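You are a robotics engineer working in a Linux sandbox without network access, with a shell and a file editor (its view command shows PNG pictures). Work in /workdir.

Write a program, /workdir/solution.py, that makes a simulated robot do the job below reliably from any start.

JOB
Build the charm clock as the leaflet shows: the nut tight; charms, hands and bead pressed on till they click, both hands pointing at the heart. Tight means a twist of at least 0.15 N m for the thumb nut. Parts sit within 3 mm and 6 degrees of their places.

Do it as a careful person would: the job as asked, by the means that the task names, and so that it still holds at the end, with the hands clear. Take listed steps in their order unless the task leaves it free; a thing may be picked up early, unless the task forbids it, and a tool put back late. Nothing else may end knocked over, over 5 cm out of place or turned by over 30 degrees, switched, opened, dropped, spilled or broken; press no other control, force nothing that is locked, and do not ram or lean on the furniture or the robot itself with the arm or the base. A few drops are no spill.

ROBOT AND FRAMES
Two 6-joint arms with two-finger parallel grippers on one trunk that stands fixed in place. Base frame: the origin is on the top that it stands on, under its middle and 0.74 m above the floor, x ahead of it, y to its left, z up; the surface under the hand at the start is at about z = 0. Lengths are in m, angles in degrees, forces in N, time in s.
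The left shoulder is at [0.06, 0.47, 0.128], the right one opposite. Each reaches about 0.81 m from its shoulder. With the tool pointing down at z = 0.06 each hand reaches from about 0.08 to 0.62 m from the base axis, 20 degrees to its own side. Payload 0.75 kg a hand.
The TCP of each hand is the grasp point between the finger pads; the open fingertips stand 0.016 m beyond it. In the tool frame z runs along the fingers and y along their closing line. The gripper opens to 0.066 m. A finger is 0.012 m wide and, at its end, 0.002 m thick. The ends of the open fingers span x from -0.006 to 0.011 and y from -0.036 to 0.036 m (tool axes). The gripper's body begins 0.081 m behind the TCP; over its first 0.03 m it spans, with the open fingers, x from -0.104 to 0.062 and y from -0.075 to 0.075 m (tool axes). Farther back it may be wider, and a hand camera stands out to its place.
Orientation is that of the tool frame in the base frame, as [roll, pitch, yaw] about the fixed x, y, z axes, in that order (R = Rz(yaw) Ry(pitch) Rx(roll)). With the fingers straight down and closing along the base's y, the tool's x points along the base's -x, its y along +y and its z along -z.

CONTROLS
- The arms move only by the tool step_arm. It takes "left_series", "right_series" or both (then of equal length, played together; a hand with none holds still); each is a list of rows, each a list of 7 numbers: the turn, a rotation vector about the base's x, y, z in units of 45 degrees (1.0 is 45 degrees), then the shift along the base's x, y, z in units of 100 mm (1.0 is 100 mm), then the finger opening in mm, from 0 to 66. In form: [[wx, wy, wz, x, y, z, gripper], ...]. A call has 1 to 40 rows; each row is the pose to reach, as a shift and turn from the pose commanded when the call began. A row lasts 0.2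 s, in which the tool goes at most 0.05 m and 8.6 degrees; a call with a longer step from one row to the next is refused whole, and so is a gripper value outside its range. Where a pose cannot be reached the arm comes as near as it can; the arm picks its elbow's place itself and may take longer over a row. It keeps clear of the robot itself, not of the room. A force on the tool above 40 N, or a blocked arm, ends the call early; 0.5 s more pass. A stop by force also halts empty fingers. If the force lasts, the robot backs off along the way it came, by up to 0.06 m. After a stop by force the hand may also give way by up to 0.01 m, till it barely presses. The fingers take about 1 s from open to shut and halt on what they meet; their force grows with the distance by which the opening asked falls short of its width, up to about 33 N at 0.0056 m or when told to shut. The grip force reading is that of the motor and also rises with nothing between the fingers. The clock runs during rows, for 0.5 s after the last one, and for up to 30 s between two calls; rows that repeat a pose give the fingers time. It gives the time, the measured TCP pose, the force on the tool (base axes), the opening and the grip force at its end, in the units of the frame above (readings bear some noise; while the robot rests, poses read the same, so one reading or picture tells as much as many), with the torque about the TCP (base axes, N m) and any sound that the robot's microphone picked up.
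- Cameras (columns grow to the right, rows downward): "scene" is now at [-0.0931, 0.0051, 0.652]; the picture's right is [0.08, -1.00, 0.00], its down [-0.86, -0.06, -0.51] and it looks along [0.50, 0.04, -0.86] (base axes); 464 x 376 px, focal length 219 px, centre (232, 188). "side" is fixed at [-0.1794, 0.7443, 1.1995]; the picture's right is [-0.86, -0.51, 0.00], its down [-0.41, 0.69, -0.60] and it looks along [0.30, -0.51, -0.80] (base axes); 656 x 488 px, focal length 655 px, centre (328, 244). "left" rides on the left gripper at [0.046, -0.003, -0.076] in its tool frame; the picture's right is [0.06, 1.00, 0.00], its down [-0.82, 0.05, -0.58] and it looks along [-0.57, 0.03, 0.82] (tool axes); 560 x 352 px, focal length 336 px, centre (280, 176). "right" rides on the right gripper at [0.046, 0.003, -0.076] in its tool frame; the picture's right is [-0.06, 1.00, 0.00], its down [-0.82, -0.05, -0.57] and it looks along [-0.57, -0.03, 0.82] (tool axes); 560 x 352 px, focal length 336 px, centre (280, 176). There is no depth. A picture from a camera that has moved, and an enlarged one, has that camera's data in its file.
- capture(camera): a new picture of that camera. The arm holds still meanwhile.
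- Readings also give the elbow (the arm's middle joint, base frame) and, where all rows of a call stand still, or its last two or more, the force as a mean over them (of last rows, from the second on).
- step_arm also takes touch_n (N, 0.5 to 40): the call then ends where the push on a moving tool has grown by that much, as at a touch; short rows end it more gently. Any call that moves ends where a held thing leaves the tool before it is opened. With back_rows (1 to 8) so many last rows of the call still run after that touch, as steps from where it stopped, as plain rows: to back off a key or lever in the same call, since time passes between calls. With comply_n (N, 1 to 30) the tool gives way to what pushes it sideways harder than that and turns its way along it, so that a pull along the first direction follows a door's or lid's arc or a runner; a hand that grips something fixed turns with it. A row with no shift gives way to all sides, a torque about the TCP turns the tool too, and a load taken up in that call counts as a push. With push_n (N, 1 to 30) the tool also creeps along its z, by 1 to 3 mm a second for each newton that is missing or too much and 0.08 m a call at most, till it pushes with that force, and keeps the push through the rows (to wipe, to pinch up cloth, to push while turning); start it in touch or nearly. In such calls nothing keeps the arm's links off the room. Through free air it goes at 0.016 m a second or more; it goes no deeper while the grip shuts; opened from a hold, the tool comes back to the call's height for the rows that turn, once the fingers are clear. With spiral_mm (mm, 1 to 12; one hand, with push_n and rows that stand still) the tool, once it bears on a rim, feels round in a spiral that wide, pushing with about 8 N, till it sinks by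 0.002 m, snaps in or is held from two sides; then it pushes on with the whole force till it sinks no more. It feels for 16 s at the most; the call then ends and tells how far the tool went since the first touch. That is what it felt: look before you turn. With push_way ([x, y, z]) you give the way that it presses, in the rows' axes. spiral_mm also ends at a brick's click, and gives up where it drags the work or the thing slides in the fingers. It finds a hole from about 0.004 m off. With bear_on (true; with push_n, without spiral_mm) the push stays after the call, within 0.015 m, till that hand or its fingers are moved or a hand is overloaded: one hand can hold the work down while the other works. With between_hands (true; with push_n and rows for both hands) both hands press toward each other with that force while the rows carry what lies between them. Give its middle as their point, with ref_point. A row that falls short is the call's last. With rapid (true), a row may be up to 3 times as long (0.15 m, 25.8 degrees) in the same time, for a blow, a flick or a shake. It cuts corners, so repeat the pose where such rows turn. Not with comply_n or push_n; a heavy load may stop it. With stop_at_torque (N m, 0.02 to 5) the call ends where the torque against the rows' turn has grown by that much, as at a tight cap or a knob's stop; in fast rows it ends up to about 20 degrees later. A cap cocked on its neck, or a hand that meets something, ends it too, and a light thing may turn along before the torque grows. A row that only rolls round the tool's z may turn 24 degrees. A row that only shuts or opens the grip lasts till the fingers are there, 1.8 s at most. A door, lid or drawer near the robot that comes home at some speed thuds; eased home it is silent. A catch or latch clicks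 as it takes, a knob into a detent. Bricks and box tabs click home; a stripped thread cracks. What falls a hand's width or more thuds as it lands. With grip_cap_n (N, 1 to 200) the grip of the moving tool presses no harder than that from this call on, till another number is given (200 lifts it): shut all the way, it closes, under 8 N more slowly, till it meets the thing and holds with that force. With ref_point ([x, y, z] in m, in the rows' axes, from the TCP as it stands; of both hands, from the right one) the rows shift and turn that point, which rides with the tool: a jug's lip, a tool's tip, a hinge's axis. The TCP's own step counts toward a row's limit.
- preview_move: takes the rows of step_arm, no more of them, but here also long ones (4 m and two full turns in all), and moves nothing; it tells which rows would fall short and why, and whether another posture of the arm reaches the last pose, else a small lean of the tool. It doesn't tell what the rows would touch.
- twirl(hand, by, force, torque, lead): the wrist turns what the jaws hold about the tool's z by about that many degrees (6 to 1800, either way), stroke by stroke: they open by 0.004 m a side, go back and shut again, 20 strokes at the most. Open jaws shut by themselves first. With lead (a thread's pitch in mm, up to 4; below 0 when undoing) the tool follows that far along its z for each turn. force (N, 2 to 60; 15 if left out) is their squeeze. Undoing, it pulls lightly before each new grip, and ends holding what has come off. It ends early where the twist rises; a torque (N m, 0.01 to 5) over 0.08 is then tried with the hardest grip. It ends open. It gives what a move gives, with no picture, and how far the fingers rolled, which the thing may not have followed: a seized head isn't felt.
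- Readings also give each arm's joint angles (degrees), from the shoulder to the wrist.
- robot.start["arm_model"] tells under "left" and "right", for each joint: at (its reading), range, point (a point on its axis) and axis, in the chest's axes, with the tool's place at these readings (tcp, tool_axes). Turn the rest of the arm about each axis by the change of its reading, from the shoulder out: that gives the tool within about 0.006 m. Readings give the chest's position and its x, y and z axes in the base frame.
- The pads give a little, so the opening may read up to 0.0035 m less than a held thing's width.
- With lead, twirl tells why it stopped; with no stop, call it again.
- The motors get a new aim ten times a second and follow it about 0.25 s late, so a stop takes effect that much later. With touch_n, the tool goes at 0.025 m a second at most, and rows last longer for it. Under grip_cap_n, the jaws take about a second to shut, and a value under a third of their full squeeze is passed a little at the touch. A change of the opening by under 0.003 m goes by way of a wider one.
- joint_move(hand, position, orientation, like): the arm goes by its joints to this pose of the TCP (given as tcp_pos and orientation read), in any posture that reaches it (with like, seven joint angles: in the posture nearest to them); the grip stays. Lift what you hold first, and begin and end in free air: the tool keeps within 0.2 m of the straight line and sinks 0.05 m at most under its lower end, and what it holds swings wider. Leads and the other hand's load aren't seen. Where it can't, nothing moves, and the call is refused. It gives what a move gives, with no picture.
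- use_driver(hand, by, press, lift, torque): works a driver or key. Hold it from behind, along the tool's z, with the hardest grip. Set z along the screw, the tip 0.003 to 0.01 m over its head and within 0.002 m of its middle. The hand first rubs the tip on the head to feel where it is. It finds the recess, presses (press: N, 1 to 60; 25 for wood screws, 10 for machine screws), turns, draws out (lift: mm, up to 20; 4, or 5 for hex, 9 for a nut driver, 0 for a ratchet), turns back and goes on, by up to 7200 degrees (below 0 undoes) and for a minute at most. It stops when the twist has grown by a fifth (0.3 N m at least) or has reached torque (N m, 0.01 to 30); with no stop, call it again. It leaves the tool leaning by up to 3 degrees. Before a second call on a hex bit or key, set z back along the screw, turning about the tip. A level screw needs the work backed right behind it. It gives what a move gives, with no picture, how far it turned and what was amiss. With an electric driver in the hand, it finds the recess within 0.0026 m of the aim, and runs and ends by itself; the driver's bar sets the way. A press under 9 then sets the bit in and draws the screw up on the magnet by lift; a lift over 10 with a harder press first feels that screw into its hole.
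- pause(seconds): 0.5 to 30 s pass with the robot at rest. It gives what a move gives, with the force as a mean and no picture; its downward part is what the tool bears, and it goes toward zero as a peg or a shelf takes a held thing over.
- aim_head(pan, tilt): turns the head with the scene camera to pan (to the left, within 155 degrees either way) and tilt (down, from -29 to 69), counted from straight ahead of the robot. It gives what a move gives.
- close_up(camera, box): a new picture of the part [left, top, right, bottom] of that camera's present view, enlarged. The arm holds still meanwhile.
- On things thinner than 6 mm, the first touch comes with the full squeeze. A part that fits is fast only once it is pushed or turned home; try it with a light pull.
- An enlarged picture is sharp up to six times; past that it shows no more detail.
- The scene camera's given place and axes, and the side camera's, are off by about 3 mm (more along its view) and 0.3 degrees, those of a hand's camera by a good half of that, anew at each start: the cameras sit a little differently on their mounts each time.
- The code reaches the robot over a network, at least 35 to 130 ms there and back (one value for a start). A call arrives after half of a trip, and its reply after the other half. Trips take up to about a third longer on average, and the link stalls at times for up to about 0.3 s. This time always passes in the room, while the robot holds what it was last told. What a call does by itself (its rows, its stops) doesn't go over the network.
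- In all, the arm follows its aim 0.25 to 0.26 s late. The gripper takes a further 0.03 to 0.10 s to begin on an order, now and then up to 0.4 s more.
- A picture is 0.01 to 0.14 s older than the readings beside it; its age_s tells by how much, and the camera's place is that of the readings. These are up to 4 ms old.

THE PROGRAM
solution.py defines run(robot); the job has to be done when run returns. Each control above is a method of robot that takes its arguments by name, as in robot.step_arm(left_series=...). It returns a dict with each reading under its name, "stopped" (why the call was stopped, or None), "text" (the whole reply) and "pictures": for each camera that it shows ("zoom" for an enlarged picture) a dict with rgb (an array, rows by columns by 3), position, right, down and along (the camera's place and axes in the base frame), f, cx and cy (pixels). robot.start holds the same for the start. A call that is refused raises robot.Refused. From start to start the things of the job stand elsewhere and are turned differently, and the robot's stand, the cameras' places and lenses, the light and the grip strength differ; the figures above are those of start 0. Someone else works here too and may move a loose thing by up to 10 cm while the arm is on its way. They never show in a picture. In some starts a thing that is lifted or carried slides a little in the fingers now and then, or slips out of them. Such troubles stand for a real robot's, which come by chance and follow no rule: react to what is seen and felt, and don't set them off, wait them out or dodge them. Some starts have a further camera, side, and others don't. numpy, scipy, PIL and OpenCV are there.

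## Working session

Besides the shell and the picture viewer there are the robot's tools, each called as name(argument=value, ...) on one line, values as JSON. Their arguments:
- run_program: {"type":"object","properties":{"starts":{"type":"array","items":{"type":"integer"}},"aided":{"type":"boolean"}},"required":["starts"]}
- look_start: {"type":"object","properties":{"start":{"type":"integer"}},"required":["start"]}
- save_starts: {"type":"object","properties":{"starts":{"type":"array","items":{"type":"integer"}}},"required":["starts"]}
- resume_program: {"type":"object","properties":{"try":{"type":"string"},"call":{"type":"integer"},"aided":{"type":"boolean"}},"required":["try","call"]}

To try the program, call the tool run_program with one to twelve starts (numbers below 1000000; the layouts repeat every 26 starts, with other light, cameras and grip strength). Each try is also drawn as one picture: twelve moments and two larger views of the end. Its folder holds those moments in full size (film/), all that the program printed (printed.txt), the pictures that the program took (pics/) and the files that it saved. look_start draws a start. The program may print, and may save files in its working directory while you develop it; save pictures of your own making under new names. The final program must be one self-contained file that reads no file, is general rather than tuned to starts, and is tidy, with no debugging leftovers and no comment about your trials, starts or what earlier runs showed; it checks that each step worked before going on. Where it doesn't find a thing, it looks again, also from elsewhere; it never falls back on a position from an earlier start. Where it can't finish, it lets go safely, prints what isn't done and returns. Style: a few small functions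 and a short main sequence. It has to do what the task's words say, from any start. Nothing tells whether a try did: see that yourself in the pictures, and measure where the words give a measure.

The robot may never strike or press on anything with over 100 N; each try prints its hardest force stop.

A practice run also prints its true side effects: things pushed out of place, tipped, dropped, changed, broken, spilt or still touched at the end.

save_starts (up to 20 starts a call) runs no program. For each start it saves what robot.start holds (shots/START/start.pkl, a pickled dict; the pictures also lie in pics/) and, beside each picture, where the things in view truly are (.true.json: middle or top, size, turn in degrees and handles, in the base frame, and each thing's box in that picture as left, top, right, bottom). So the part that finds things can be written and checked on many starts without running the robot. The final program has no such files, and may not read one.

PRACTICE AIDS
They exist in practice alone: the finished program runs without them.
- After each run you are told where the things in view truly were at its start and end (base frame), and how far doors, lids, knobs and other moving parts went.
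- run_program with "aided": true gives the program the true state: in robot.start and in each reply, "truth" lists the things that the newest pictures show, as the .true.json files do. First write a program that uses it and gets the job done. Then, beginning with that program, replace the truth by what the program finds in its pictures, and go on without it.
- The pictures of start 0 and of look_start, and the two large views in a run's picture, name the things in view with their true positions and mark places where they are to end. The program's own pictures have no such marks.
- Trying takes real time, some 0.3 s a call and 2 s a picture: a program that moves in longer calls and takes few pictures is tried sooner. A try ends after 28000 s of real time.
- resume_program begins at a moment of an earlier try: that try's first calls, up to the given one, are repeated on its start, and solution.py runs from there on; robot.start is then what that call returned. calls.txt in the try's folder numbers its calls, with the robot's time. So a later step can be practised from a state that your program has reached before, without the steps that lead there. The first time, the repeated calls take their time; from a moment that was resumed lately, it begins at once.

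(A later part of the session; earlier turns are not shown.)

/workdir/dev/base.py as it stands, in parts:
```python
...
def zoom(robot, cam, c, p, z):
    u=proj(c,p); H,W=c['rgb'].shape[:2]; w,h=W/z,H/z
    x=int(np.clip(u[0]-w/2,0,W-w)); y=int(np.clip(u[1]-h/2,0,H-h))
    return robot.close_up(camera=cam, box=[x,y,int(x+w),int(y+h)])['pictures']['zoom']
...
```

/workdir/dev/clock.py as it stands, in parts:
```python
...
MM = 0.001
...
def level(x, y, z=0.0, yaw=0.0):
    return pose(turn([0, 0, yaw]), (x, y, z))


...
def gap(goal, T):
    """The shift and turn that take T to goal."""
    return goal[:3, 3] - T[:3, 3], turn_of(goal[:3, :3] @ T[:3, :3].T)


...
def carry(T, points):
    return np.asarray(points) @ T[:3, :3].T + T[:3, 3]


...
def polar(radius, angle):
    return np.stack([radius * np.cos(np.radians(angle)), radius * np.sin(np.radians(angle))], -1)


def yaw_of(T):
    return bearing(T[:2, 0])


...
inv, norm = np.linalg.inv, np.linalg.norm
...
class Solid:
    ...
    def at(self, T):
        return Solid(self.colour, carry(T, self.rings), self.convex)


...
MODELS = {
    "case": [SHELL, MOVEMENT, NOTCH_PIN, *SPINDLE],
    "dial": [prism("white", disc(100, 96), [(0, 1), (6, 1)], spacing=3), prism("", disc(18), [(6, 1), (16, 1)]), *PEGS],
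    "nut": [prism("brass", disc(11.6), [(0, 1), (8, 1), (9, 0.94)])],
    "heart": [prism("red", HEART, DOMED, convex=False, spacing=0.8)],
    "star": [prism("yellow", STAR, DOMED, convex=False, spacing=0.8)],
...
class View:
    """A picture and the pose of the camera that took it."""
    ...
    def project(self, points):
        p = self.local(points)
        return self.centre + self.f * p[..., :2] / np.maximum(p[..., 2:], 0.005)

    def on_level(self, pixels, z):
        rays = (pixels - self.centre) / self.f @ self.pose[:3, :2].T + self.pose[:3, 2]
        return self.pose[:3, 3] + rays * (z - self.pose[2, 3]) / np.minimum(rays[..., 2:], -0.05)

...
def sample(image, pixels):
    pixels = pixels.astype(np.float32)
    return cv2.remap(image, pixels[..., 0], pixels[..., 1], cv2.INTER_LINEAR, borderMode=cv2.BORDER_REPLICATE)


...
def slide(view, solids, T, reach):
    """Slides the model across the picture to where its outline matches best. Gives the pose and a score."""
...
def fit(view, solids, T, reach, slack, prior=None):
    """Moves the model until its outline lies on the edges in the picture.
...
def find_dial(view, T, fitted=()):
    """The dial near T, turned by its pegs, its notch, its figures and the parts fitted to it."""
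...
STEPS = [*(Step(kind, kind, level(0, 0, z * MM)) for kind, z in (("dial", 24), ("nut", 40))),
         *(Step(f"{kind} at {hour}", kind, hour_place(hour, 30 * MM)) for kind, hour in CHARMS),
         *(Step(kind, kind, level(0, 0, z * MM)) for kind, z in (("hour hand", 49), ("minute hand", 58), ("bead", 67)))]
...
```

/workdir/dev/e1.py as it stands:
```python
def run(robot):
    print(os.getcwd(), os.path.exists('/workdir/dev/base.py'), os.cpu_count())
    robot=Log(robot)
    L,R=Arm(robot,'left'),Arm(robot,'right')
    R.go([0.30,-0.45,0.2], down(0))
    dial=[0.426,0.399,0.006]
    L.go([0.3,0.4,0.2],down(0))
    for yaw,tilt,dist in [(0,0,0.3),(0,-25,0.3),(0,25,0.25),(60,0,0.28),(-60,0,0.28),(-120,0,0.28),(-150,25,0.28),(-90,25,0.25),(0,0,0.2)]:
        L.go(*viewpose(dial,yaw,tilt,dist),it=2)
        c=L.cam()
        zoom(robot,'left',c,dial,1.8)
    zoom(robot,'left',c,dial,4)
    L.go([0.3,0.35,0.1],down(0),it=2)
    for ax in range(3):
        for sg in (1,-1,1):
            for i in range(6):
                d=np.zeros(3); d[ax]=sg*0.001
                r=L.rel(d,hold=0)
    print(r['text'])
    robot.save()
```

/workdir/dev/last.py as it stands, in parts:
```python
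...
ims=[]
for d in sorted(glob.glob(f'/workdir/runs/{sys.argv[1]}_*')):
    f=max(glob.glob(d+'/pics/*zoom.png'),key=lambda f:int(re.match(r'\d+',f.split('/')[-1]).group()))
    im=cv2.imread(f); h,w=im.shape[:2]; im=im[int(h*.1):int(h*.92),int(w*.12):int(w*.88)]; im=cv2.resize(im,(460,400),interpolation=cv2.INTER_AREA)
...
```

```bash
cd /workdir && grep -n "hand" src/b_models.py; cat > dev/measure.py <<'EOF'
import sys,glob,re,json,cv2,numpy as np
sys.path.insert(0,'/workdir/dev')
from clock import *
def load(f):
    d=json.load(open(f[:-4]+'.json')); d['rgb']=cv2.imread(f)[...,::-1].copy()
    return View({k:(np.array(v) if isinstance(v,list) else v) for k,v in d.items()})
ims=[]
for d in sorted(glob.glob(f'/workdir/runs/{sys.argv[1]}_*')):
    f=max(glob.glob(d+'/pics/*zoom.png'),key=lambda f:int(re.match(r'\d+',f.split('/')[-1]).group()))
    v=load(f)
    fitted=[s.at(inv(STEPS[0].place)@st.place) for st in STEPS[2:14] for s in MODELS[st.kind]]
    c=v.on_level((v.size-1)/2,0.032)
    T,share=find_dial(v,level(c[0],c[1],0.024),fitted)
    C=level(*T[:3,3],yaw_of(T))@inv(STEPS[0].place)
    seat=C@STEPS[-1].place
    S=slide(v,MODELS['bead'],seat,0.006)[0]; S,sh=fit(v,MODELS['bead'],S,0.002,[0.0003,0.0003,0.01,0.1,0.1,0.01],seat)
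    A=np.arange(-20,20.1,0.25); R=np.arange(38,58,1.0)
    P=np.array([[[*polar(r,a),60.5] for a in A] for r in R])*MM
    rgb=sample(v.rgb,v.project(carry(C,P))); hsv=cv2.cvtColor(rgb,cv2.COLOR_RGB2HSV)
    m=(hsv[...,0]>14)&(hsv[...,0]<36)&(hsv[...,1]>0.5)&(hsv[...,2]>0.6)
    yaw=(m*A).sum()/m.sum()
    print(f'{d[-9:]} dial {share:.2f} | minute yaw {yaw:5.1f} (cover {m.mean():.2f}) | bead dz {gap(S,seat)[0][2]*1000:4.1f} mm ({sh:.2f})')
    im=cv2.resize(cv2.imread(f),None,fx=2,fy=2,interpolation=cv2.INTER_CUBIC)
    for a in (-6,0,6):
        p=(v.project(carry(C,np.array([[*polar(r,a),60.5] for r in (55,75)])*MM))*2+0.5).round().astype(int)
        cv2.line(im,tuple(p[0]),tuple(p[1]),(0,160,0) if a else (255,0,0),1,cv2.LINE_AA)
    q=(v.project(carry(C,np.array([38,0,60])*MM))*2).astype(int)
    im=cv2.getRectSubPix(im,(420,420),(float(q[0]),float(q[1]))); im=cv2.resize(im,(330,330),interpolation=cv2.INTER_AREA)
    cv2.putText(im,d.split('start')[-1],(3,16),0,0.6,(255,0,255),2); ims.append(im)
ims+=[0*ims[0]]*(-len(ims)%4)
cv2.imwrite('/workdir/m2.png',np.vstack([np.hstack(ims[i:i+4]) for i in range(0,len(ims),4)]))
EOF
python3 dev/measure.py 059
```

```text
61:def clock_hand(colour, length, root, tip):
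79:    """The roots of the fingers, which fill the lower corners of a hand camera's view."""
111:    "hour hand": clock_hand("black", 46, 2.7, 5.5),
112:    "minute hand": clock_hand("orange", 70, 3.0, 3.9),
start1014 dial 0.95 | minute yaw  -0.9 (cover 0.23) | bead dz  1.6 mm (0.98)
start1015 dial 0.97 | minute yaw   0.5 (cover 0.24) | bead dz  0.3 mm (1.00)
start1016 dial 0.95 | minute yaw  -0.7 (cover 0.22) | bead dz  0.1 mm (1.00)
start1017 dial 0.95 | minute yaw  -1.5 (cover 0.22) | bead dz  0.5 mm (1.00)
start1018 dial 0.96 | minute yaw  -0.0 (cover 0.23) | bead dz  2.0 mm (0.97)
start1019 dial 0.97 | minute yaw  -0.9 (cover 0.23) | bead dz  1.2 mm (0.99)
start1020 dial 0.96 | minute yaw  -0.1 (cover 0.23) | bead dz  1.2 mm (0.98)
start1021 dial 0.97 | minute yaw   1.8 (cover 0.21) | bead dz  1.1 mm (0.99)
start1022 dial 0.98 | minute yaw   0.2 (cover 0.25) | bead dz  1.1 mm (0.97)
start1023 dial 0.96 | minute yaw  -0.9 (cover 0.23) | bead dz  1.2 mm (0.97)
start1024 dial 0.96 | minute yaw  -0.4 (cover 0.23) | bead dz -0.0 mm (0.99)
start1025 dial 0.95 | minute yaw  -1.1 (cover 0.23) | bead dz  1.0 mm (0.94)
```

View /workdir/m2.png

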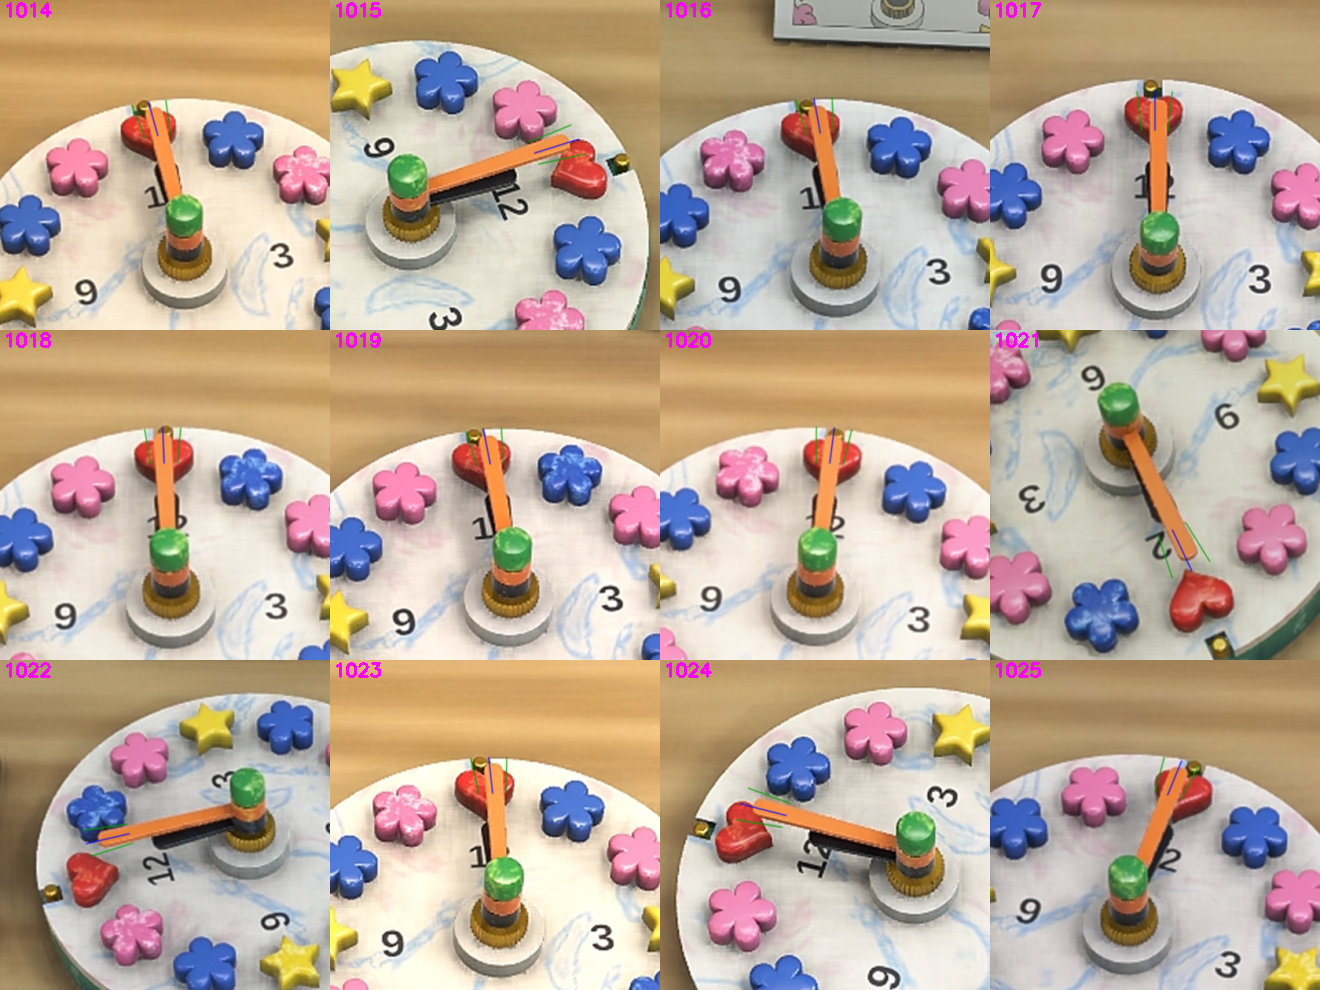

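run_program(starts=[1026,1027,1028,1029,1030,1031,1032,1033,1034,1035,1036,1037])

```text
start 1026: the program ran to its end; ended at 1178 s after 1227 calls; force stops 0; side effects: none; picture: runs/060_start1026/film.png
truly, at the start (base frame, m): clock case middle [0.326, 0.03, 0.037], turned -85.0 degrees; clock dial middle [0.184, 0.283, 0.021], turned -3.0 degrees; thumb nut middle [0.409, 0.191, 0.005], turned -55.0 degrees; flower charm middle [0.112, 0.007, 0.006], turned 110.0 degrees; star charm middle [0.151, -0.209, 0.006], turned -102.0 degrees; flower charm middle [0.034, -0.227, 0.006], turned -73.0 degrees; heart charm middle [0.268, -0.346, 0.006], turned -29.0 degrees; flower charm middle [0.306, -0.128, 0.006], turned 87.0 degrees; flower charm middle [0.383, -0.216, 0.006], turned -39.0 degrees; star charm middle [0.254, -0.29, 0.006], turned -73.0 degrees; flower charm middle [0.175, -0.361, 0.006], turned 76.0 degrees; flower charm middle [0.3, -0.199, 0.006], turned 100.0 degrees; star charm middle [0.429, -0.133, 0.006], turned -141.0 degrees; flower charm middle [0.384, -0.287, 0.006], turned 53.0 degrees; flower charm middle [0.288, -0.455, 0.006], turned -86.0 degrees; centre bead middle [0.345, -0.17, 0.006], turned -119.0 degrees
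truly, at the end (base frame, m): clock case middle [0.385, -0.343, 0.044], turned -180.0 degrees; clock dial middle [0.384, -0.343, 0.039], turned -180.0 degrees; thumb nut middle [0.384, -0.343, 0.051], turned 179.0 degrees; flower charm middle [0.348, -0.406, 0.036], turned 32.0 degrees; star charm middle [0.383, -0.269, 0.049], turned 180.0 degrees; flower charm middle [0.32, -0.38, 0.038], turned 179.0 degrees; heart charm middle [0.385, -0.417, 0.036], turned 180.0 degrees; flower charm middle [0.422, -0.406, 0.037], turned 35.0 degrees; flower charm middle [0.448, -0.38, 0.04], turned -108.0 degrees; star charm middle [0.309, -0.343, 0.041], turned 180.0 degrees; flower charm middle [0.348, -0.279, 0.048], turned 35.0 degrees; flower charm middle [0.422, -0.279, 0.049], turned 34.0 degrees; star charm middle [0.46, -0.344, 0.043], turned -36.0 degrees; flower charm middle [0.388, -0.3, 0.006], turned 61.0 degrees; flower charm middle [0.448, -0.307, 0.046], turned -109.0 degrees; hour hand middle [0.384, -0.363, 0.059], turned 179.0 degrees
nut: the nut slipped out
star at 9: the star at 9 was 5 degrees askew
star at 9: the star slipped out
blue flower at 4: the blue flower at 4 was -10 degrees askew
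blue flower at 7: the blue flower is not where it was
blue flower at 7: the fingers did not get around the blue flower
hour hand: the hour hand has turned between the fingers
Not done: blue flower at 4

start 1027: the program ran to its end; ended at 725 s after 852 calls; force stops 0; side effects: none; picture: runs/060_start1027/film.png
truly, at the start (base frame, m): clock case middle [0.228, 0.03, 0.037], turned 88.0 degrees; clock dial middle [0.225, 0.336, 0.016], turned 1.0 degrees; thumb nut middle [0.051, 0.29, 0.005], turned 136.0 degrees; flower charm middle [0.118, -0.217, 0.006], turned -78.0 degrees; star charm middle [0.153, -0.159, 0.006], turned 146.0 degrees; flower charm middle [0.209, -0.27, 0.006], turned -89.0 degrees; heart charm middle [0.239, -0.385, 0.006], turned -119.0 degrees; flower charm middle [0.254, -0.135, 0.006], turned -40.0 degrees; flower charm middle [0.269, -0.211, 0.006], turned -53.0 degrees; star charm middle [0.264, -0.285, 0.006], turned -3.0 degrees; flower charm middle [0.349, -0.332, 0.006], turned 164.0 degrees; flower charm middle [0.378, -0.072, 0.006], turned -138.0 degrees; star charm middle [0.327, -0.183, 0.006], turned -178.0 degrees; flower charm middle [0.404, -0.252, 0.006], turned -146.0 degrees; flower charm middle [0.18, -0.406, 0.006], turned -172.0 degrees; hour hand middle [0.221, 0.209, 0.005], turned -35.0 degrees
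truly, at the end (base frame, m): clock case middle [0.219, -0.076, 0.037], turned 95.0 degrees; clock dial middle [0.219, -0.076, 0.032], turned 96.0 degrees; thumb nut middle [0.219, -0.076, 0.044], turned 176.0 degrees; flower charm middle [0.188, -0.144, 0.036], turned -120.0 degrees; star charm middle [0.225, -0.149, 0.036], turned 168.0 degrees; flower charm middle [0.176, -0.016, 0.036], turned -48.0 degrees; heart charm middle [0.145, -0.083, 0.036], turned 96.0 degrees; flower charm middle [0.16, -0.119, 0.036], turned 24.0 degrees; flower charm middle [0.287, -0.106, 0.036], turned -48.0 degrees; star charm middle [0.212, -0.001, 0.036], turned 24.0 degrees; flower charm middle [0.278, -0.032, 0.036], turned 168.0 degrees; flower charm middle [0.151, -0.046, 0.036], turned -120.0 degrees; star charm middle [0.291, -0.068, 0.036], turned 167.0 degrees; flower charm middle [0.248, -0.009, 0.036], turned -120.0 degrees; flower charm middle [0.263, -0.135, 0.036], turned 24.0 degrees; hour hand middle [0.2, -0.078, 0.055], turned 95.0 degrees
dial: the dial is not where it was
dial: the dial is not where it was
The clock is built.

start 1028: the program ran to its end; ended at 587 s after 632 calls; force stops 0; side effects: none; picture: runs/060_start1028/film.png
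truly, at the start (base frame, m): clock case middle [0.256, 0.006, 0.037], turned -98.0 degrees; clock dial middle [0.127, 0.287, 0.014], turned -176.0 degrees; thumb nut middle [0.403, 0.014, 0.005], turned 147.0 degrees; flower charm middle [0.159, -0.194, 0.006], turned 98.0 degrees; star charm middle [0.053, -0.126, 0.006], turned 137.0 degrees; flower charm middle [0.22, -0.326, 0.006], turned 161.0 degrees; heart charm middle [0.154, -0.299, 0.006], turned 116.0 degrees; flower charm middle [0.12, -0.137, 0.006], turned -87.0 degrees; flower charm middle [0.225, -0.246, 0.006], turned -53.0 degrees; star charm middle [0.167, -0.247, 0.006], turned -1.0 degrees; flower charm middle [0.287, -0.441, 0.006], turned -134.0 degrees; flower charm middle [0.333, -0.171, 0.006], turned 77.0 degrees; star charm middle [0.305, -0.229, 0.006], turned 92.0 degrees; flower charm middle [0.327, -0.285, 0.006], turned -83.0 degrees; flower charm middle [0.442, -0.349, 0.006], turned 57.0 degrees; hour hand middle [0.1, 0.146, 0.005], turned -35.0 degrees
truly, at the end (base frame, m): clock case middle [0.251, 0.003, 0.037], turned -90.0 degrees; clock dial middle [0.251, 0.003, 0.032], turned -89.0 degrees; thumb nut middle [0.251, 0.003, 0.044], turned 130.0 degrees; flower charm middle [0.186, 0.04, 0.036], turned 127.0 degrees; star charm middle [0.177, 0.003, 0.036], turned 126.0 degrees; flower charm middle [0.213, 0.067, 0.036], turned -161.0 degrees; heart charm middle [0.325, 0.005, 0.036], turned -90.0 degrees; flower charm middle [0.188, -0.035, 0.036], turned -90.0 degrees; flower charm middle [0.317, -0.033, 0.036], turned -17.0 degrees; star charm middle [0.252, 0.077, 0.036], turned -17.0 degrees; flower charm middle [0.289, -0.061, 0.036], turned -89.0 degrees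; flower charm middle [0.215, -0.06, 0.036], turned 126.0 degrees; star charm middle [0.252, -0.069, 0.036], turned 127.0 degrees; flower charm middle [0.288, 0.068, 0.036], turned -17.0 degrees; flower charm middle [0.314, 0.042, 0.036], turned 127.0 degrees; hour hand middle [0.27, 0.004, 0.055], turned -90.0 degrees
The clock is built.

start 1029: the program ran to its end; ended at 697 s after 698 calls; force stops 0; side effects: none; picture: runs/060_start1029/film.png
truly, at the start (base frame, m): clock case middle [0.336, -0.042, 0.037], turned -94.0 degrees; clock dial middle [0.204, 0.269, 0.013], turned 28.0 degrees; thumb nut middle [0.473, 0.129, 0.005], turned -68.0 degrees; flower charm middle [0.285, -0.234, 0.006], turned 114.0 degrees; star charm middle [0.205, -0.259, 0.006], turned 53.0 degrees; flower charm middle [0.337, -0.333, 0.006], turned -155.0 degrees; heart charm middle [0.308, -0.45, 0.006], turned -137.0 degrees; flower charm middle [0.414, -0.22, 0.006], turned -104.0 degrees; flower charm middle [0.355, -0.26, 0.006], turned -33.0 degrees; star charm middle [0.229, -0.2, 0.006], turned -6.0 degrees; flower charm middle [0.417, -0.49, 0.006], turned -7.0 degrees; flower charm middle [0.484, -0.078, 0.006], turned 74.0 degrees; star charm middle [0.416, -0.273, 0.006], turned 140.0 degrees; flower charm middle [0.476, -0.417, 0.006], turned -178.0 degrees; flower charm middle [0.461, -0.343, 0.006], turned -92.0 degrees; hour hand middle [0.154, 0.115, 0.005], turned 39.0 degrees
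truly, at the end (base frame, m): clock case middle [0.332, -0.051, 0.037], turned -92.0 degrees; clock dial middle [0.333, -0.052, 0.032], turned -91.0 degrees; thumb nut middle [0.332, -0.051, 0.044], turned -94.0 degrees; flower charm middle [0.294, -0.115, 0.036], turned 126.0 degrees; star charm middle [0.332, -0.125, 0.036], turned 52.0 degrees; flower charm middle [0.397, -0.017, 0.036], turned -91.0 degrees; heart charm middle [0.407, -0.053, 0.036], turned -91.0 degrees; flower charm middle [0.369, -0.118, 0.036], turned -91.0 degrees; flower charm middle [0.397, -0.09, 0.036], turned -17.0 degrees; star charm middle [0.335, 0.022, 0.036], turned -19.0 degrees; flower charm middle [0.268, -0.087, 0.036], turned 54.0 degrees; flower charm middle [0.371, 0.012, 0.036], turned 53.0 degrees; star charm middle [0.257, -0.051, 0.036], turned -163.0 degrees; flower charm middle [0.269, -0.015, 0.036], turned -91.0 degrees; flower charm middle [0.298, 0.012, 0.036], turned -19.0 degrees; hour hand middle [0.351, -0.052, 0.055], turned -92.0 degrees
heart at 12: the heart is not where it was
blue flower at 10: the blue flower at 10 popped off again
The clock is built.

start 1030: the program ran to its end; ended at 1006 s after 1107 calls; force stops 0; side effects: none; picture: runs/060_start1030/film.png
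truly, at the start (base frame, m): clock case middle [0.308, -0.083, 0.037], turned -95.0 degrees; clock dial middle [0.222, 0.274, 0.014], turned 82.0 degrees; thumb nut middle [0.139, -0.026, 0.005], turned 23.0 degrees; flower charm middle [0.155, -0.256, 0.006], turned -3.0 degrees; star charm middle [0.11, -0.186, 0.006], turned -168.0 degrees; flower charm middle [0.219, -0.387, 0.006], turned -4.0 degrees; heart charm middle [0.037, -0.32, 0.006], turned -76.0 degrees; flower charm middle [0.301, -0.25, 0.006], turned 121.0 degrees; flower charm middle [0.319, -0.318, 0.006], turned -104.0 degrees; star charm middle [0.312, -0.395, 0.006], turned 37.0 degrees; flower charm middle [0.41, -0.445, 0.006], turned -71.0 degrees; flower charm middle [0.362, -0.26, 0.006], turned 98.0 degrees; star charm middle [0.416, -0.266, 0.006], turned 165.0 degrees; flower charm middle [0.404, -0.354, 0.006], turned 67.0 degrees; flower charm middle [0.389, -0.526, 0.006], turned -144.0 degrees; hour hand middle [0.12, 0.074, 0.005], turned 3.0 degrees
truly, at the end (base frame, m): clock case middle [0.285, -0.121, 0.037], turned -91.0 degrees; clock dial middle [0.285, -0.121, 0.032], turned -91.0 degrees; thumb nut middle [0.285, -0.121, 0.044], turned -3.0 degrees; flower charm middle [0.248, -0.185, 0.036], turned -20.0 degrees; star charm middle [0.209, -0.12, 0.036], turned -163.0 degrees; flower charm middle [0.249, -0.056, 0.036], turned 53.0 degrees; heart charm middle [0.359, -0.122, 0.036], turned -91.0 degrees; flower charm middle [0.349, -0.084, 0.036], turned 121.0 degrees; flower charm middle [0.348, -0.16, 0.036], turned -91.0 degrees; star charm middle [0.285, -0.194, 0.036], turned 53.0 degrees; flower charm middle [0.221, -0.157, 0.036], turned -19.0 degrees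; flower charm middle [0.221, -0.082, 0.036], turned 126.0 degrees; star charm middle [0.284, -0.047, 0.036], turned -163.0 degrees; flower charm middle [0.322, -0.058, 0.036], turned -167.0 degrees; flower charm middle [0.321, -0.186, 0.036], turned -91.0 degrees; hour hand middle [0.304, -0.12, 0.055], turned -89.0 degrees
star at 9: the star slipped out
blue flower at 7: the blue flower at 7 popped off again
blue flower at 7: the blue flower at 7 popped off again
blue flower at 10: the blue flower at 10 popped off again
blue flower at 10: the blue flower at 10 popped off again
pink flower at 5: another part popped off
pink flower at 11: the pink flower at 11 popped off again
hour hand: the hour hand popped off again
bead: the bead is not where it was
The clock is built.

start 1031: the program ran to its end; ended at 711 s after 796 calls; force stops 0; side effects: none; picture: runs/060_start1031/film.png
truly, at the start (base frame, m): clock case middle [0.366, -0.048, 0.037], turned -88.0 degrees; clock dial middle [0.391, 0.29, 0.024], turned -115.0 degrees; thumb nut middle [0.189, 0.231, 0.005], turned -48.0 degrees; flower charm middle [0.148, -0.127, 0.006], turned 136.0 degrees; star charm middle [0.359, -0.317, 0.006], turned -59.0 degrees; flower charm middle [0.082, -0.255, 0.006], turned 160.0 degrees; heart charm middle [0.257, -0.244, 0.006], turned 28.0 degrees; flower charm middle [0.371, -0.255, 0.006], turned 2.0 degrees; flower charm middle [0.231, -0.122, 0.006], turned -88.0 degrees; star charm middle [0.18, -0.244, 0.006], turned 84.0 degrees; flower charm middle [0.209, -0.439, 0.006], turned -174.0 degrees; flower charm middle [0.407, -0.197, 0.006], turned 143.0 degrees; star charm middle [0.437, -0.259, 0.006], turned -162.0 degrees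; flower charm middle [0.49, -0.33, 0.006], turned -129.0 degrees; flower charm middle [0.418, -0.374, 0.006], turned 76.0 degrees; hour hand middle [0.239, 0.108, 0.005], turned -37.0 degrees
truly, at the end (base frame, m): clock case middle [0.362, -0.046, 0.037], turned -80.0 degrees; clock dial middle [0.362, -0.046, 0.032], turned -80.0 degrees; thumb nut middle [0.362, -0.046, 0.044], turned -57.0 degrees; flower charm middle [0.387, 0.023, 0.036], turned -151.0 degrees; star charm middle [0.291, -0.059, 0.036], turned -7.0 degrees; flower charm middle [0.409, -0.102, 0.036], turned 136.0 degrees; heart charm middle [0.435, -0.033, 0.036], turned -79.0 degrees; flower charm middle [0.315, 0.012, 0.036], turned 64.0 degrees; flower charm middle [0.293, -0.021, 0.036], turned -80.0 degrees; star charm middle [0.375, -0.118, 0.036], turned 64.0 degrees; flower charm middle [0.419, 0.002, 0.036], turned 64.0 degrees; flower charm middle [0.431, -0.071, 0.036], turned 136.0 degrees; star charm middle [0.348, 0.026, 0.036], turned -152.0 degrees; flower charm middle [0.337, -0.116, 0.036], turned -79.0 degrees; flower charm middle [0.304, -0.093, 0.036], turned 136.0 degrees; hour hand middle [0.381, -0.043, 0.055], turned -80.0 degrees
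dial: the notch missed the pin
blue flower at 4: the blue flower at 4 popped off again
The clock is built.

start 1032: the program ran to its end; ended at 1011 s after 1005 calls; force stops 0; side effects: none; picture: runs/060_start1032/film.png
truly, at the start (base frame, m): clock case middle [0.183, 0.202, 0.037], turned -154.0 degrees; clock dial middle [0.297, 0.591, 0.016], turned -169.0 degrees; thumb nut middle [0.43, 0.29, 0.005], turned 151.0 degrees; flower charm middle [0.197, 0.006, 0.006], turned -127.0 degrees; star charm middle [0.226, -0.049, 0.006], turned -87.0 degrees; flower charm middle [0.116, -0.078, 0.006], turned -53.0 degrees; heart charm middle [0.26, -0.18, 0.006], turned 26.0 degrees; flower charm middle [0.455, 0.1, 0.006], turned 16.0 degrees; flower charm middle [0.328, -0.008, 0.006], turned -49.0 degrees; star charm middle [0.272, 0.015, 0.006], turned 8.0 degrees; flower charm middle [0.337, -0.142, 0.006], turned 12.0 degrees; flower charm middle [0.389, 0.108, 0.006], turned 143.0 degrees; star charm middle [0.423, -0.071, 0.006], turned 73.0 degrees; flower charm middle [0.5, -0.142, 0.006], turned 159.0 degrees; flower charm middle [0.574, -0.227, 0.006], turned -163.0 degrees; hour hand middle [0.379, 0.297, 0.005], turned -16.0 degrees
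truly, at the end (base frame, m): clock case middle [0.158, 0.26, 0.037], turned -154.0 degrees; clock dial middle [0.157, 0.26, 0.032], turned -154.0 degrees; thumb nut middle [0.158, 0.26, 0.044], turned 96.0 degrees; flower charm middle [0.083, 0.265, 0.036], turned -154.0 degrees; star charm middle [0.125, 0.326, 0.036], turned -82.0 degrees; flower charm middle [0.095, 0.302, 0.036], turned -154.0 degrees; heart charm middle [0.189, 0.194, 0.036], turned -154.0 degrees; flower charm middle [0.116, 0.199, 0.036], turned -11.0 degrees; flower charm middle [0.164, 0.334, 0.036], turned -10.0 degrees; star charm middle [0.092, 0.228, 0.036], turned -9.0 degrees; flower charm middle [0.199, 0.322, 0.036], turned 63.0 degrees; flower charm middle [0.151, 0.187, 0.036], turned 134.0 degrees; star charm middle [0.225, 0.294, 0.036], turned 62.0 degrees; flower charm middle [0.23, 0.254, 0.036], turned -154.0 degrees; flower charm middle [0.218, 0.218, 0.036], turned -81.0 degrees; hour hand middle [0.166, 0.243, 0.055], turned -154.0 degrees
heart at 12: the heart at 12 popped off again
star at 6: the star at 6 popped off again
star at 9: the star at 9 popped off again
blue flower at 4: the blue flower at 4 popped off again
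blue flower at 7: the blue flower at 7 popped off again
pink flower at 5: the pink flower at 5 popped off again
pink flower at 5: the pink flower at 5 popped off again
The clock is built.

start 1033: the program ran to its end; ended at 701 s after 781 calls; force stops 0; side effects: none; picture: runs/060_start1033/film.png
truly, at the start (base frame, m): clock case middle [0.268, 0.018, 0.037], turned -91.0 degrees; clock dial middle [0.349, 0.412, 0.016], turned -168.0 degrees; thumb nut middle [0.273, 0.15, 0.005], turned -176.0 degrees; flower charm middle [0.117, 0.005, 0.006], turned 66.0 degrees; star charm middle [0.157, -0.139, 0.006], turned 103.0 degrees; flower charm middle [0.105, -0.26, 0.006], turned -151.0 degrees; heart charm middle [0.051, -0.285, 0.006], turned -48.0 degrees; flower charm middle [0.228, -0.124, 0.006], turned 88.0 degrees; flower charm middle [0.229, -0.186, 0.006], turned -33.0 degrees; star charm middle [0.373, -0.255, 0.006], turned 43.0 degrees; flower charm middle [0.086, -0.344, 0.006], turned -63.0 degrees; flower charm middle [0.305, -0.165, 0.006], turned 72.0 degrees; star charm middle [0.388, -0.129, 0.006], turned 144.0 degrees; flower charm middle [0.293, -0.266, 0.006], turned -161.0 degrees; flower charm middle [0.342, -0.357, 0.006], turned -175.0 degrees; hour hand middle [0.2, 0.194, 0.005], turned -32.0 degrees
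truly, at the end (base frame, m): clock case middle [0.261, 0.022, 0.037], turned -84.0 degrees; clock dial middle [0.261, 0.022, 0.032], turned -84.0 degrees; thumb nut middle [0.261, 0.022, 0.044], turned 161.0 degrees; flower charm middle [0.231, -0.044, 0.036], turned 60.0 degrees; star charm middle [0.186, 0.016, 0.036], turned 133.0 degrees; flower charm middle [0.304, -0.038, 0.036], turned -156.0 degrees; heart charm middle [0.335, 0.03, 0.036], turned -84.0 degrees; flower charm middle [0.218, 0.083, 0.036], turned 60.0 degrees; flower charm middle [0.194, 0.052, 0.036], turned -12.0 degrees; star charm middle [0.269, -0.05, 0.036], turned 60.0 degrees; flower charm middle [0.321, 0.065, 0.036], turned -84.0 degrees; flower charm middle [0.292, 0.091, 0.036], turned 60.0 degrees; star charm middle [0.252, 0.095, 0.036], turned -156.0 degrees; flower charm middle [0.328, -0.008, 0.036], turned -157.0 degrees; flower charm middle [0.2, -0.021, 0.036], turned -156.0 degrees; hour hand middle [0.28, 0.024, 0.055], turned -84.0 degrees
dial: the dial is not where it was
The clock is built.

start 1034: the program ran to its end; ended at 696 s after 744 calls; force stops 0; side effects: none; picture: runs/060_start1034/film.png
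truly, at the start (base frame, m): clock case middle [0.395, -0.015, 0.037], turned -91.0 degrees; clock dial middle [0.314, 0.274, 0.022], turned 122.0 degrees; thumb nut middle [0.47, 0.358, 0.005], turned 85.0 degrees; flower charm middle [0.245, -0.223, 0.006], turned 105.0 degrees; star charm middle [0.19, -0.19, 0.006], turned -53.0 degrees; flower charm middle [0.146, -0.302, 0.006], turned 58.0 degrees; heart charm middle [0.289, -0.311, 0.006], turned 91.0 degrees; flower charm middle [0.361, -0.176, 0.006], turned -12.0 degrees; flower charm middle [0.242, -0.128, 0.006], turned 55.0 degrees; star charm middle [0.334, -0.333, 0.006], turned 10.0 degrees; flower charm middle [0.22, -0.305, 0.006], turned 176.0 degrees; flower charm middle [0.45, -0.158, 0.006], turned -143.0 degrees; star charm middle [0.4, -0.268, 0.006], turned 167.0 degrees; flower charm middle [0.514, -0.201, 0.006], turned -138.0 degrees; flower charm middle [0.523, -0.279, 0.006], turned -4.0 degrees; hour hand middle [0.257, 0.086, 0.005], turned 29.0 degrees
truly, at the end (base frame, m): clock case middle [0.382, -0.025, 0.037], turned -91.0 degrees; clock dial middle [0.382, -0.026, 0.032], turned -89.0 degrees; thumb nut middle [0.382, -0.025, 0.044], turned 23.0 degrees; flower charm middle [0.347, -0.091, 0.036], turned -17.0 degrees; star charm middle [0.381, 0.046, 0.036], turned -89.0 degrees; flower charm middle [0.42, -0.089, 0.036], turned 54.0 degrees; heart charm middle [0.456, -0.025, 0.036], turned -90.0 degrees; flower charm middle [0.345, 0.037, 0.036], turned -17.0 degrees; flower charm middle [0.447, -0.062, 0.036], turned 55.0 degrees; star charm middle [0.309, -0.026, 0.036], turned 55.0 degrees; flower charm middle [0.318, -0.064, 0.036], turned -161.0 degrees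; flower charm middle [0.317, 0.01, 0.036], turned -161.0 degrees; star charm middle [0.382, -0.101, 0.036], turned -162.0 degrees; flower charm middle [0.419, 0.037, 0.036], turned -89.0 degrees; flower charm middle [0.446, 0.012, 0.036], turned 55.0 degrees; hour hand middle [0.401, -0.025, 0.055], turned -90.0 degrees
blue flower at 4: the blue flower at 4 popped off again
blue flower at 7: the blue flower is not where it was
The clock is built.

start 1035: the program ran to its end; ended at 651 s after 663 calls; force stops 0; side effects: none; picture: runs/060_start1035/film.png
truly, at the start (base frame, m): clock case middle [0.199, 0.023, 0.037], turned 63.0 degrees; clock dial middle [0.483, 0.37, 0.018], turned 35.0 degrees; thumb nut middle [0.252, -0.243, 0.005], turned 104.0 degrees; flower charm middle [0.262, -0.18, 0.006], turned 111.0 degrees; star charm middle [0.295, -0.338, 0.006], turned 52.0 degrees; flower charm middle [0.192, -0.294, 0.006], turned 170.0 degrees; heart charm middle [0.418, -0.362, 0.006], turned 25.0 degrees; flower charm middle [0.403, -0.113, 0.006], turned -78.0 degrees; flower charm middle [0.331, -0.262, 0.006], turned -12.0 degrees; star charm middle [0.351, -0.346, 0.006], turned 4.0 degrees; flower charm middle [0.387, -0.422, 0.006], turned 8.0 degrees; flower charm middle [0.467, -0.188, 0.006], turned -81.0 degrees; star charm middle [0.411, -0.207, 0.006], turned 170.0 degrees; flower charm middle [0.408, -0.261, 0.006], turned -138.0 degrees; flower charm middle [0.463, -0.48, 0.006], turned 151.0 degrees; hour hand middle [0.225, 0.208, 0.005], turned 28.0 degrees
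truly, at the end (base frame, m): clock case middle [0.195, 0.006, 0.037], turned 69.0 degrees; clock dial middle [0.195, 0.006, 0.032], turned 69.0 degrees; thumb nut middle [0.195, 0.006, 0.044], turned 123.0 degrees; flower charm middle [0.148, 0.065, 0.036], turned 141.0 degrees; star charm middle [0.264, -0.019, 0.036], turned 69.0 degrees; flower charm middle [0.121, -0.005, 0.036], turned -148.0 degrees; heart charm middle [0.126, 0.033, 0.036], turned 69.0 degrees; flower charm middle [0.206, -0.068, 0.036], turned -75.0 degrees; flower charm middle [0.242, -0.051, 0.036], turned -3.0 degrees; star charm middle [0.168, -0.061, 0.036], turned 69.0 degrees; flower charm middle [0.184, 0.08, 0.036], turned 69.0 degrees; flower charm middle [0.138, -0.04, 0.036], turned -3.0 degrees; star charm middle [0.22, 0.075, 0.036], turned -147.0 degrees; flower charm middle [0.253, 0.052, 0.036], turned -74.0 degrees; flower charm middle [0.267, 0.017, 0.036], turned -147.0 degrees; hour hand middle [0.177, 0.013, 0.055], turned 69.0 degrees
star at 9: the star is not where it was
The clock is built.

start 1036: the program ran to its end; ended at 610 s after 680 calls; force stops 0; side effects: none; picture: runs/060_start1036/film.png
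truly, at the start (base frame, m): clock case middle [0.321, -0.059, 0.037], turned -86.0 degrees; clock dial middle [0.29, 0.363, 0.01], turned -134.0 degrees; thumb nut middle [0.361, 0.208, 0.005], turned -42.0 degrees; flower charm middle [0.137, -0.149, 0.006], turned 39.0 degrees; star charm middle [0.163, -0.205, 0.006], turned 100.0 degrees; flower charm middle [0.201, -0.351, 0.006], turned 144.0 degrees; heart charm middle [0.27, -0.438, 0.006], turned 122.0 degrees; flower charm middle [0.337, -0.249, 0.006], turned -92.0 degrees; flower charm middle [0.373, -0.313, 0.006], turned -49.0 degrees; star charm middle [0.226, -0.276, 0.006], turned 30.0 degrees; flower charm middle [0.144, -0.362, 0.006], turned 31.0 degrees; flower charm middle [0.386, -0.215, 0.006], turned -113.0 degrees; star charm middle [0.441, -0.282, 0.006], turned 96.0 degrees; flower charm middle [0.452, -0.419, 0.006], turned -160.0 degrees; flower charm middle [0.419, -0.472, 0.006], turned 20.0 degrees; hour hand middle [0.151, 0.058, 0.005], turned 21.0 degrees
truly, at the end (base frame, m): clock case middle [0.317, -0.071, 0.037], turned -77.0 degrees; clock dial middle [0.318, -0.071, 0.032], turned -78.0 degrees; thumb nut middle [0.317, -0.071, 0.044], turned -63.0 degrees; flower charm middle [0.389, -0.093, 0.036], turned -6.0 degrees; star charm middle [0.334, -0.142, 0.036], turned 65.0 degrees; flower charm middle [0.268, -0.015, 0.036], turned 138.0 degrees; heart charm middle [0.39, -0.055, 0.036], turned -78.0 degrees; flower charm middle [0.263, -0.121, 0.036], turned -78.0 degrees; flower charm middle [0.296, -0.141, 0.036], turned -5.0 degrees; star charm middle [0.303, 0.003, 0.036], turned 62.0 degrees; flower charm middle [0.373, -0.022, 0.036], turned -78.0 degrees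; flower charm middle [0.248, -0.049, 0.036], turned -78.0 degrees; star charm middle [0.245, -0.086, 0.036], turned 138.0 degrees; flower charm middle [0.341, -0.001, 0.036], turned -78.0 degrees; flower charm middle [0.368, -0.125, 0.036], turned 66.0 degrees; hour hand middle [0.336, -0.067, 0.055], turned -78.0 degrees
star at 9: the star at 9 was -10 degrees askew
star at 9: the star slipped out
Not done: star at 9

start 1037: the program ran to its end; ended at 677 s after 736 calls; force stops 0; side effects: none; picture: runs/060_start1037/film.png
truly, at the start (base frame, m): clock case middle [0.406, -0.024, 0.037], turned -94.0 degrees; clock dial middle [0.182, 0.261, 0.014], turned 59.0 degrees; thumb nut middle [0.553, 0.163, 0.005], turned 0.0 degrees; flower charm middle [0.264, -0.132, 0.006], turned -145.0 degrees; star charm middle [0.263, -0.245, 0.006], turned 27.0 degrees; flower charm middle [0.171, -0.345, 0.006], turned -89.0 degrees; heart charm middle [0.252, -0.359, 0.006], turned 137.0 degrees; flower charm middle [0.37, -0.201, 0.006], turned -122.0 degrees; flower charm middle [0.378, -0.274, 0.006], turned 116.0 degrees; star charm middle [0.309, -0.35, 0.006], turned 25.0 degrees; flower charm middle [0.456, -0.453, 0.006], turned 67.0 degrees; flower charm middle [0.439, -0.193, 0.006], turned -123.0 degrees; star charm middle [0.482, -0.284, 0.006], turned 64.0 degrees; flower charm middle [0.499, -0.345, 0.006], turned 89.0 degrees; flower charm middle [0.396, -0.419, 0.006], turned -31.0 degrees; hour hand middle [0.322, 0.189, 0.005], turned 36.0 degrees
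truly, at the end (base frame, m): clock case middle [0.403, -0.031, 0.037], turned -85.0 degrees; clock dial middle [0.403, -0.03, 0.032], turned -86.0 degrees; thumb nut middle [0.403, -0.031, 0.044], turned -25.0 degrees; flower charm middle [0.469, -0.062, 0.036], turned -158.0 degrees; star charm middle [0.33, -0.035, 0.036], turned 58.0 degrees; flower charm middle [0.445, -0.092, 0.036], turned -85.0 degrees; heart charm middle [0.477, -0.024, 0.036], turned -85.0 degrees; flower charm middle [0.362, 0.03, 0.036], turned -86.0 degrees; flower charm middle [0.435, 0.037, 0.036], turned 130.0 degrees; star charm middle [0.41, -0.103, 0.036], turned 59.0 degrees; flower charm middle [0.342, -0.072, 0.036], turned -158.0 degrees; flower charm middle [0.337, 0.001, 0.036], turned -86.0 degrees; star charm middle [0.397, 0.045, 0.036], turned 130.0 degrees; flower charm middle [0.371, -0.096, 0.036], turned 131.0 degrees; flower charm middle [0.465, 0.012, 0.036], turned -14.0 degrees; hour hand middle [0.422, -0.029, 0.055], turned -86.0 degrees
pink flower at 5: the pink flower at 5 popped off again
The clock is built.
```

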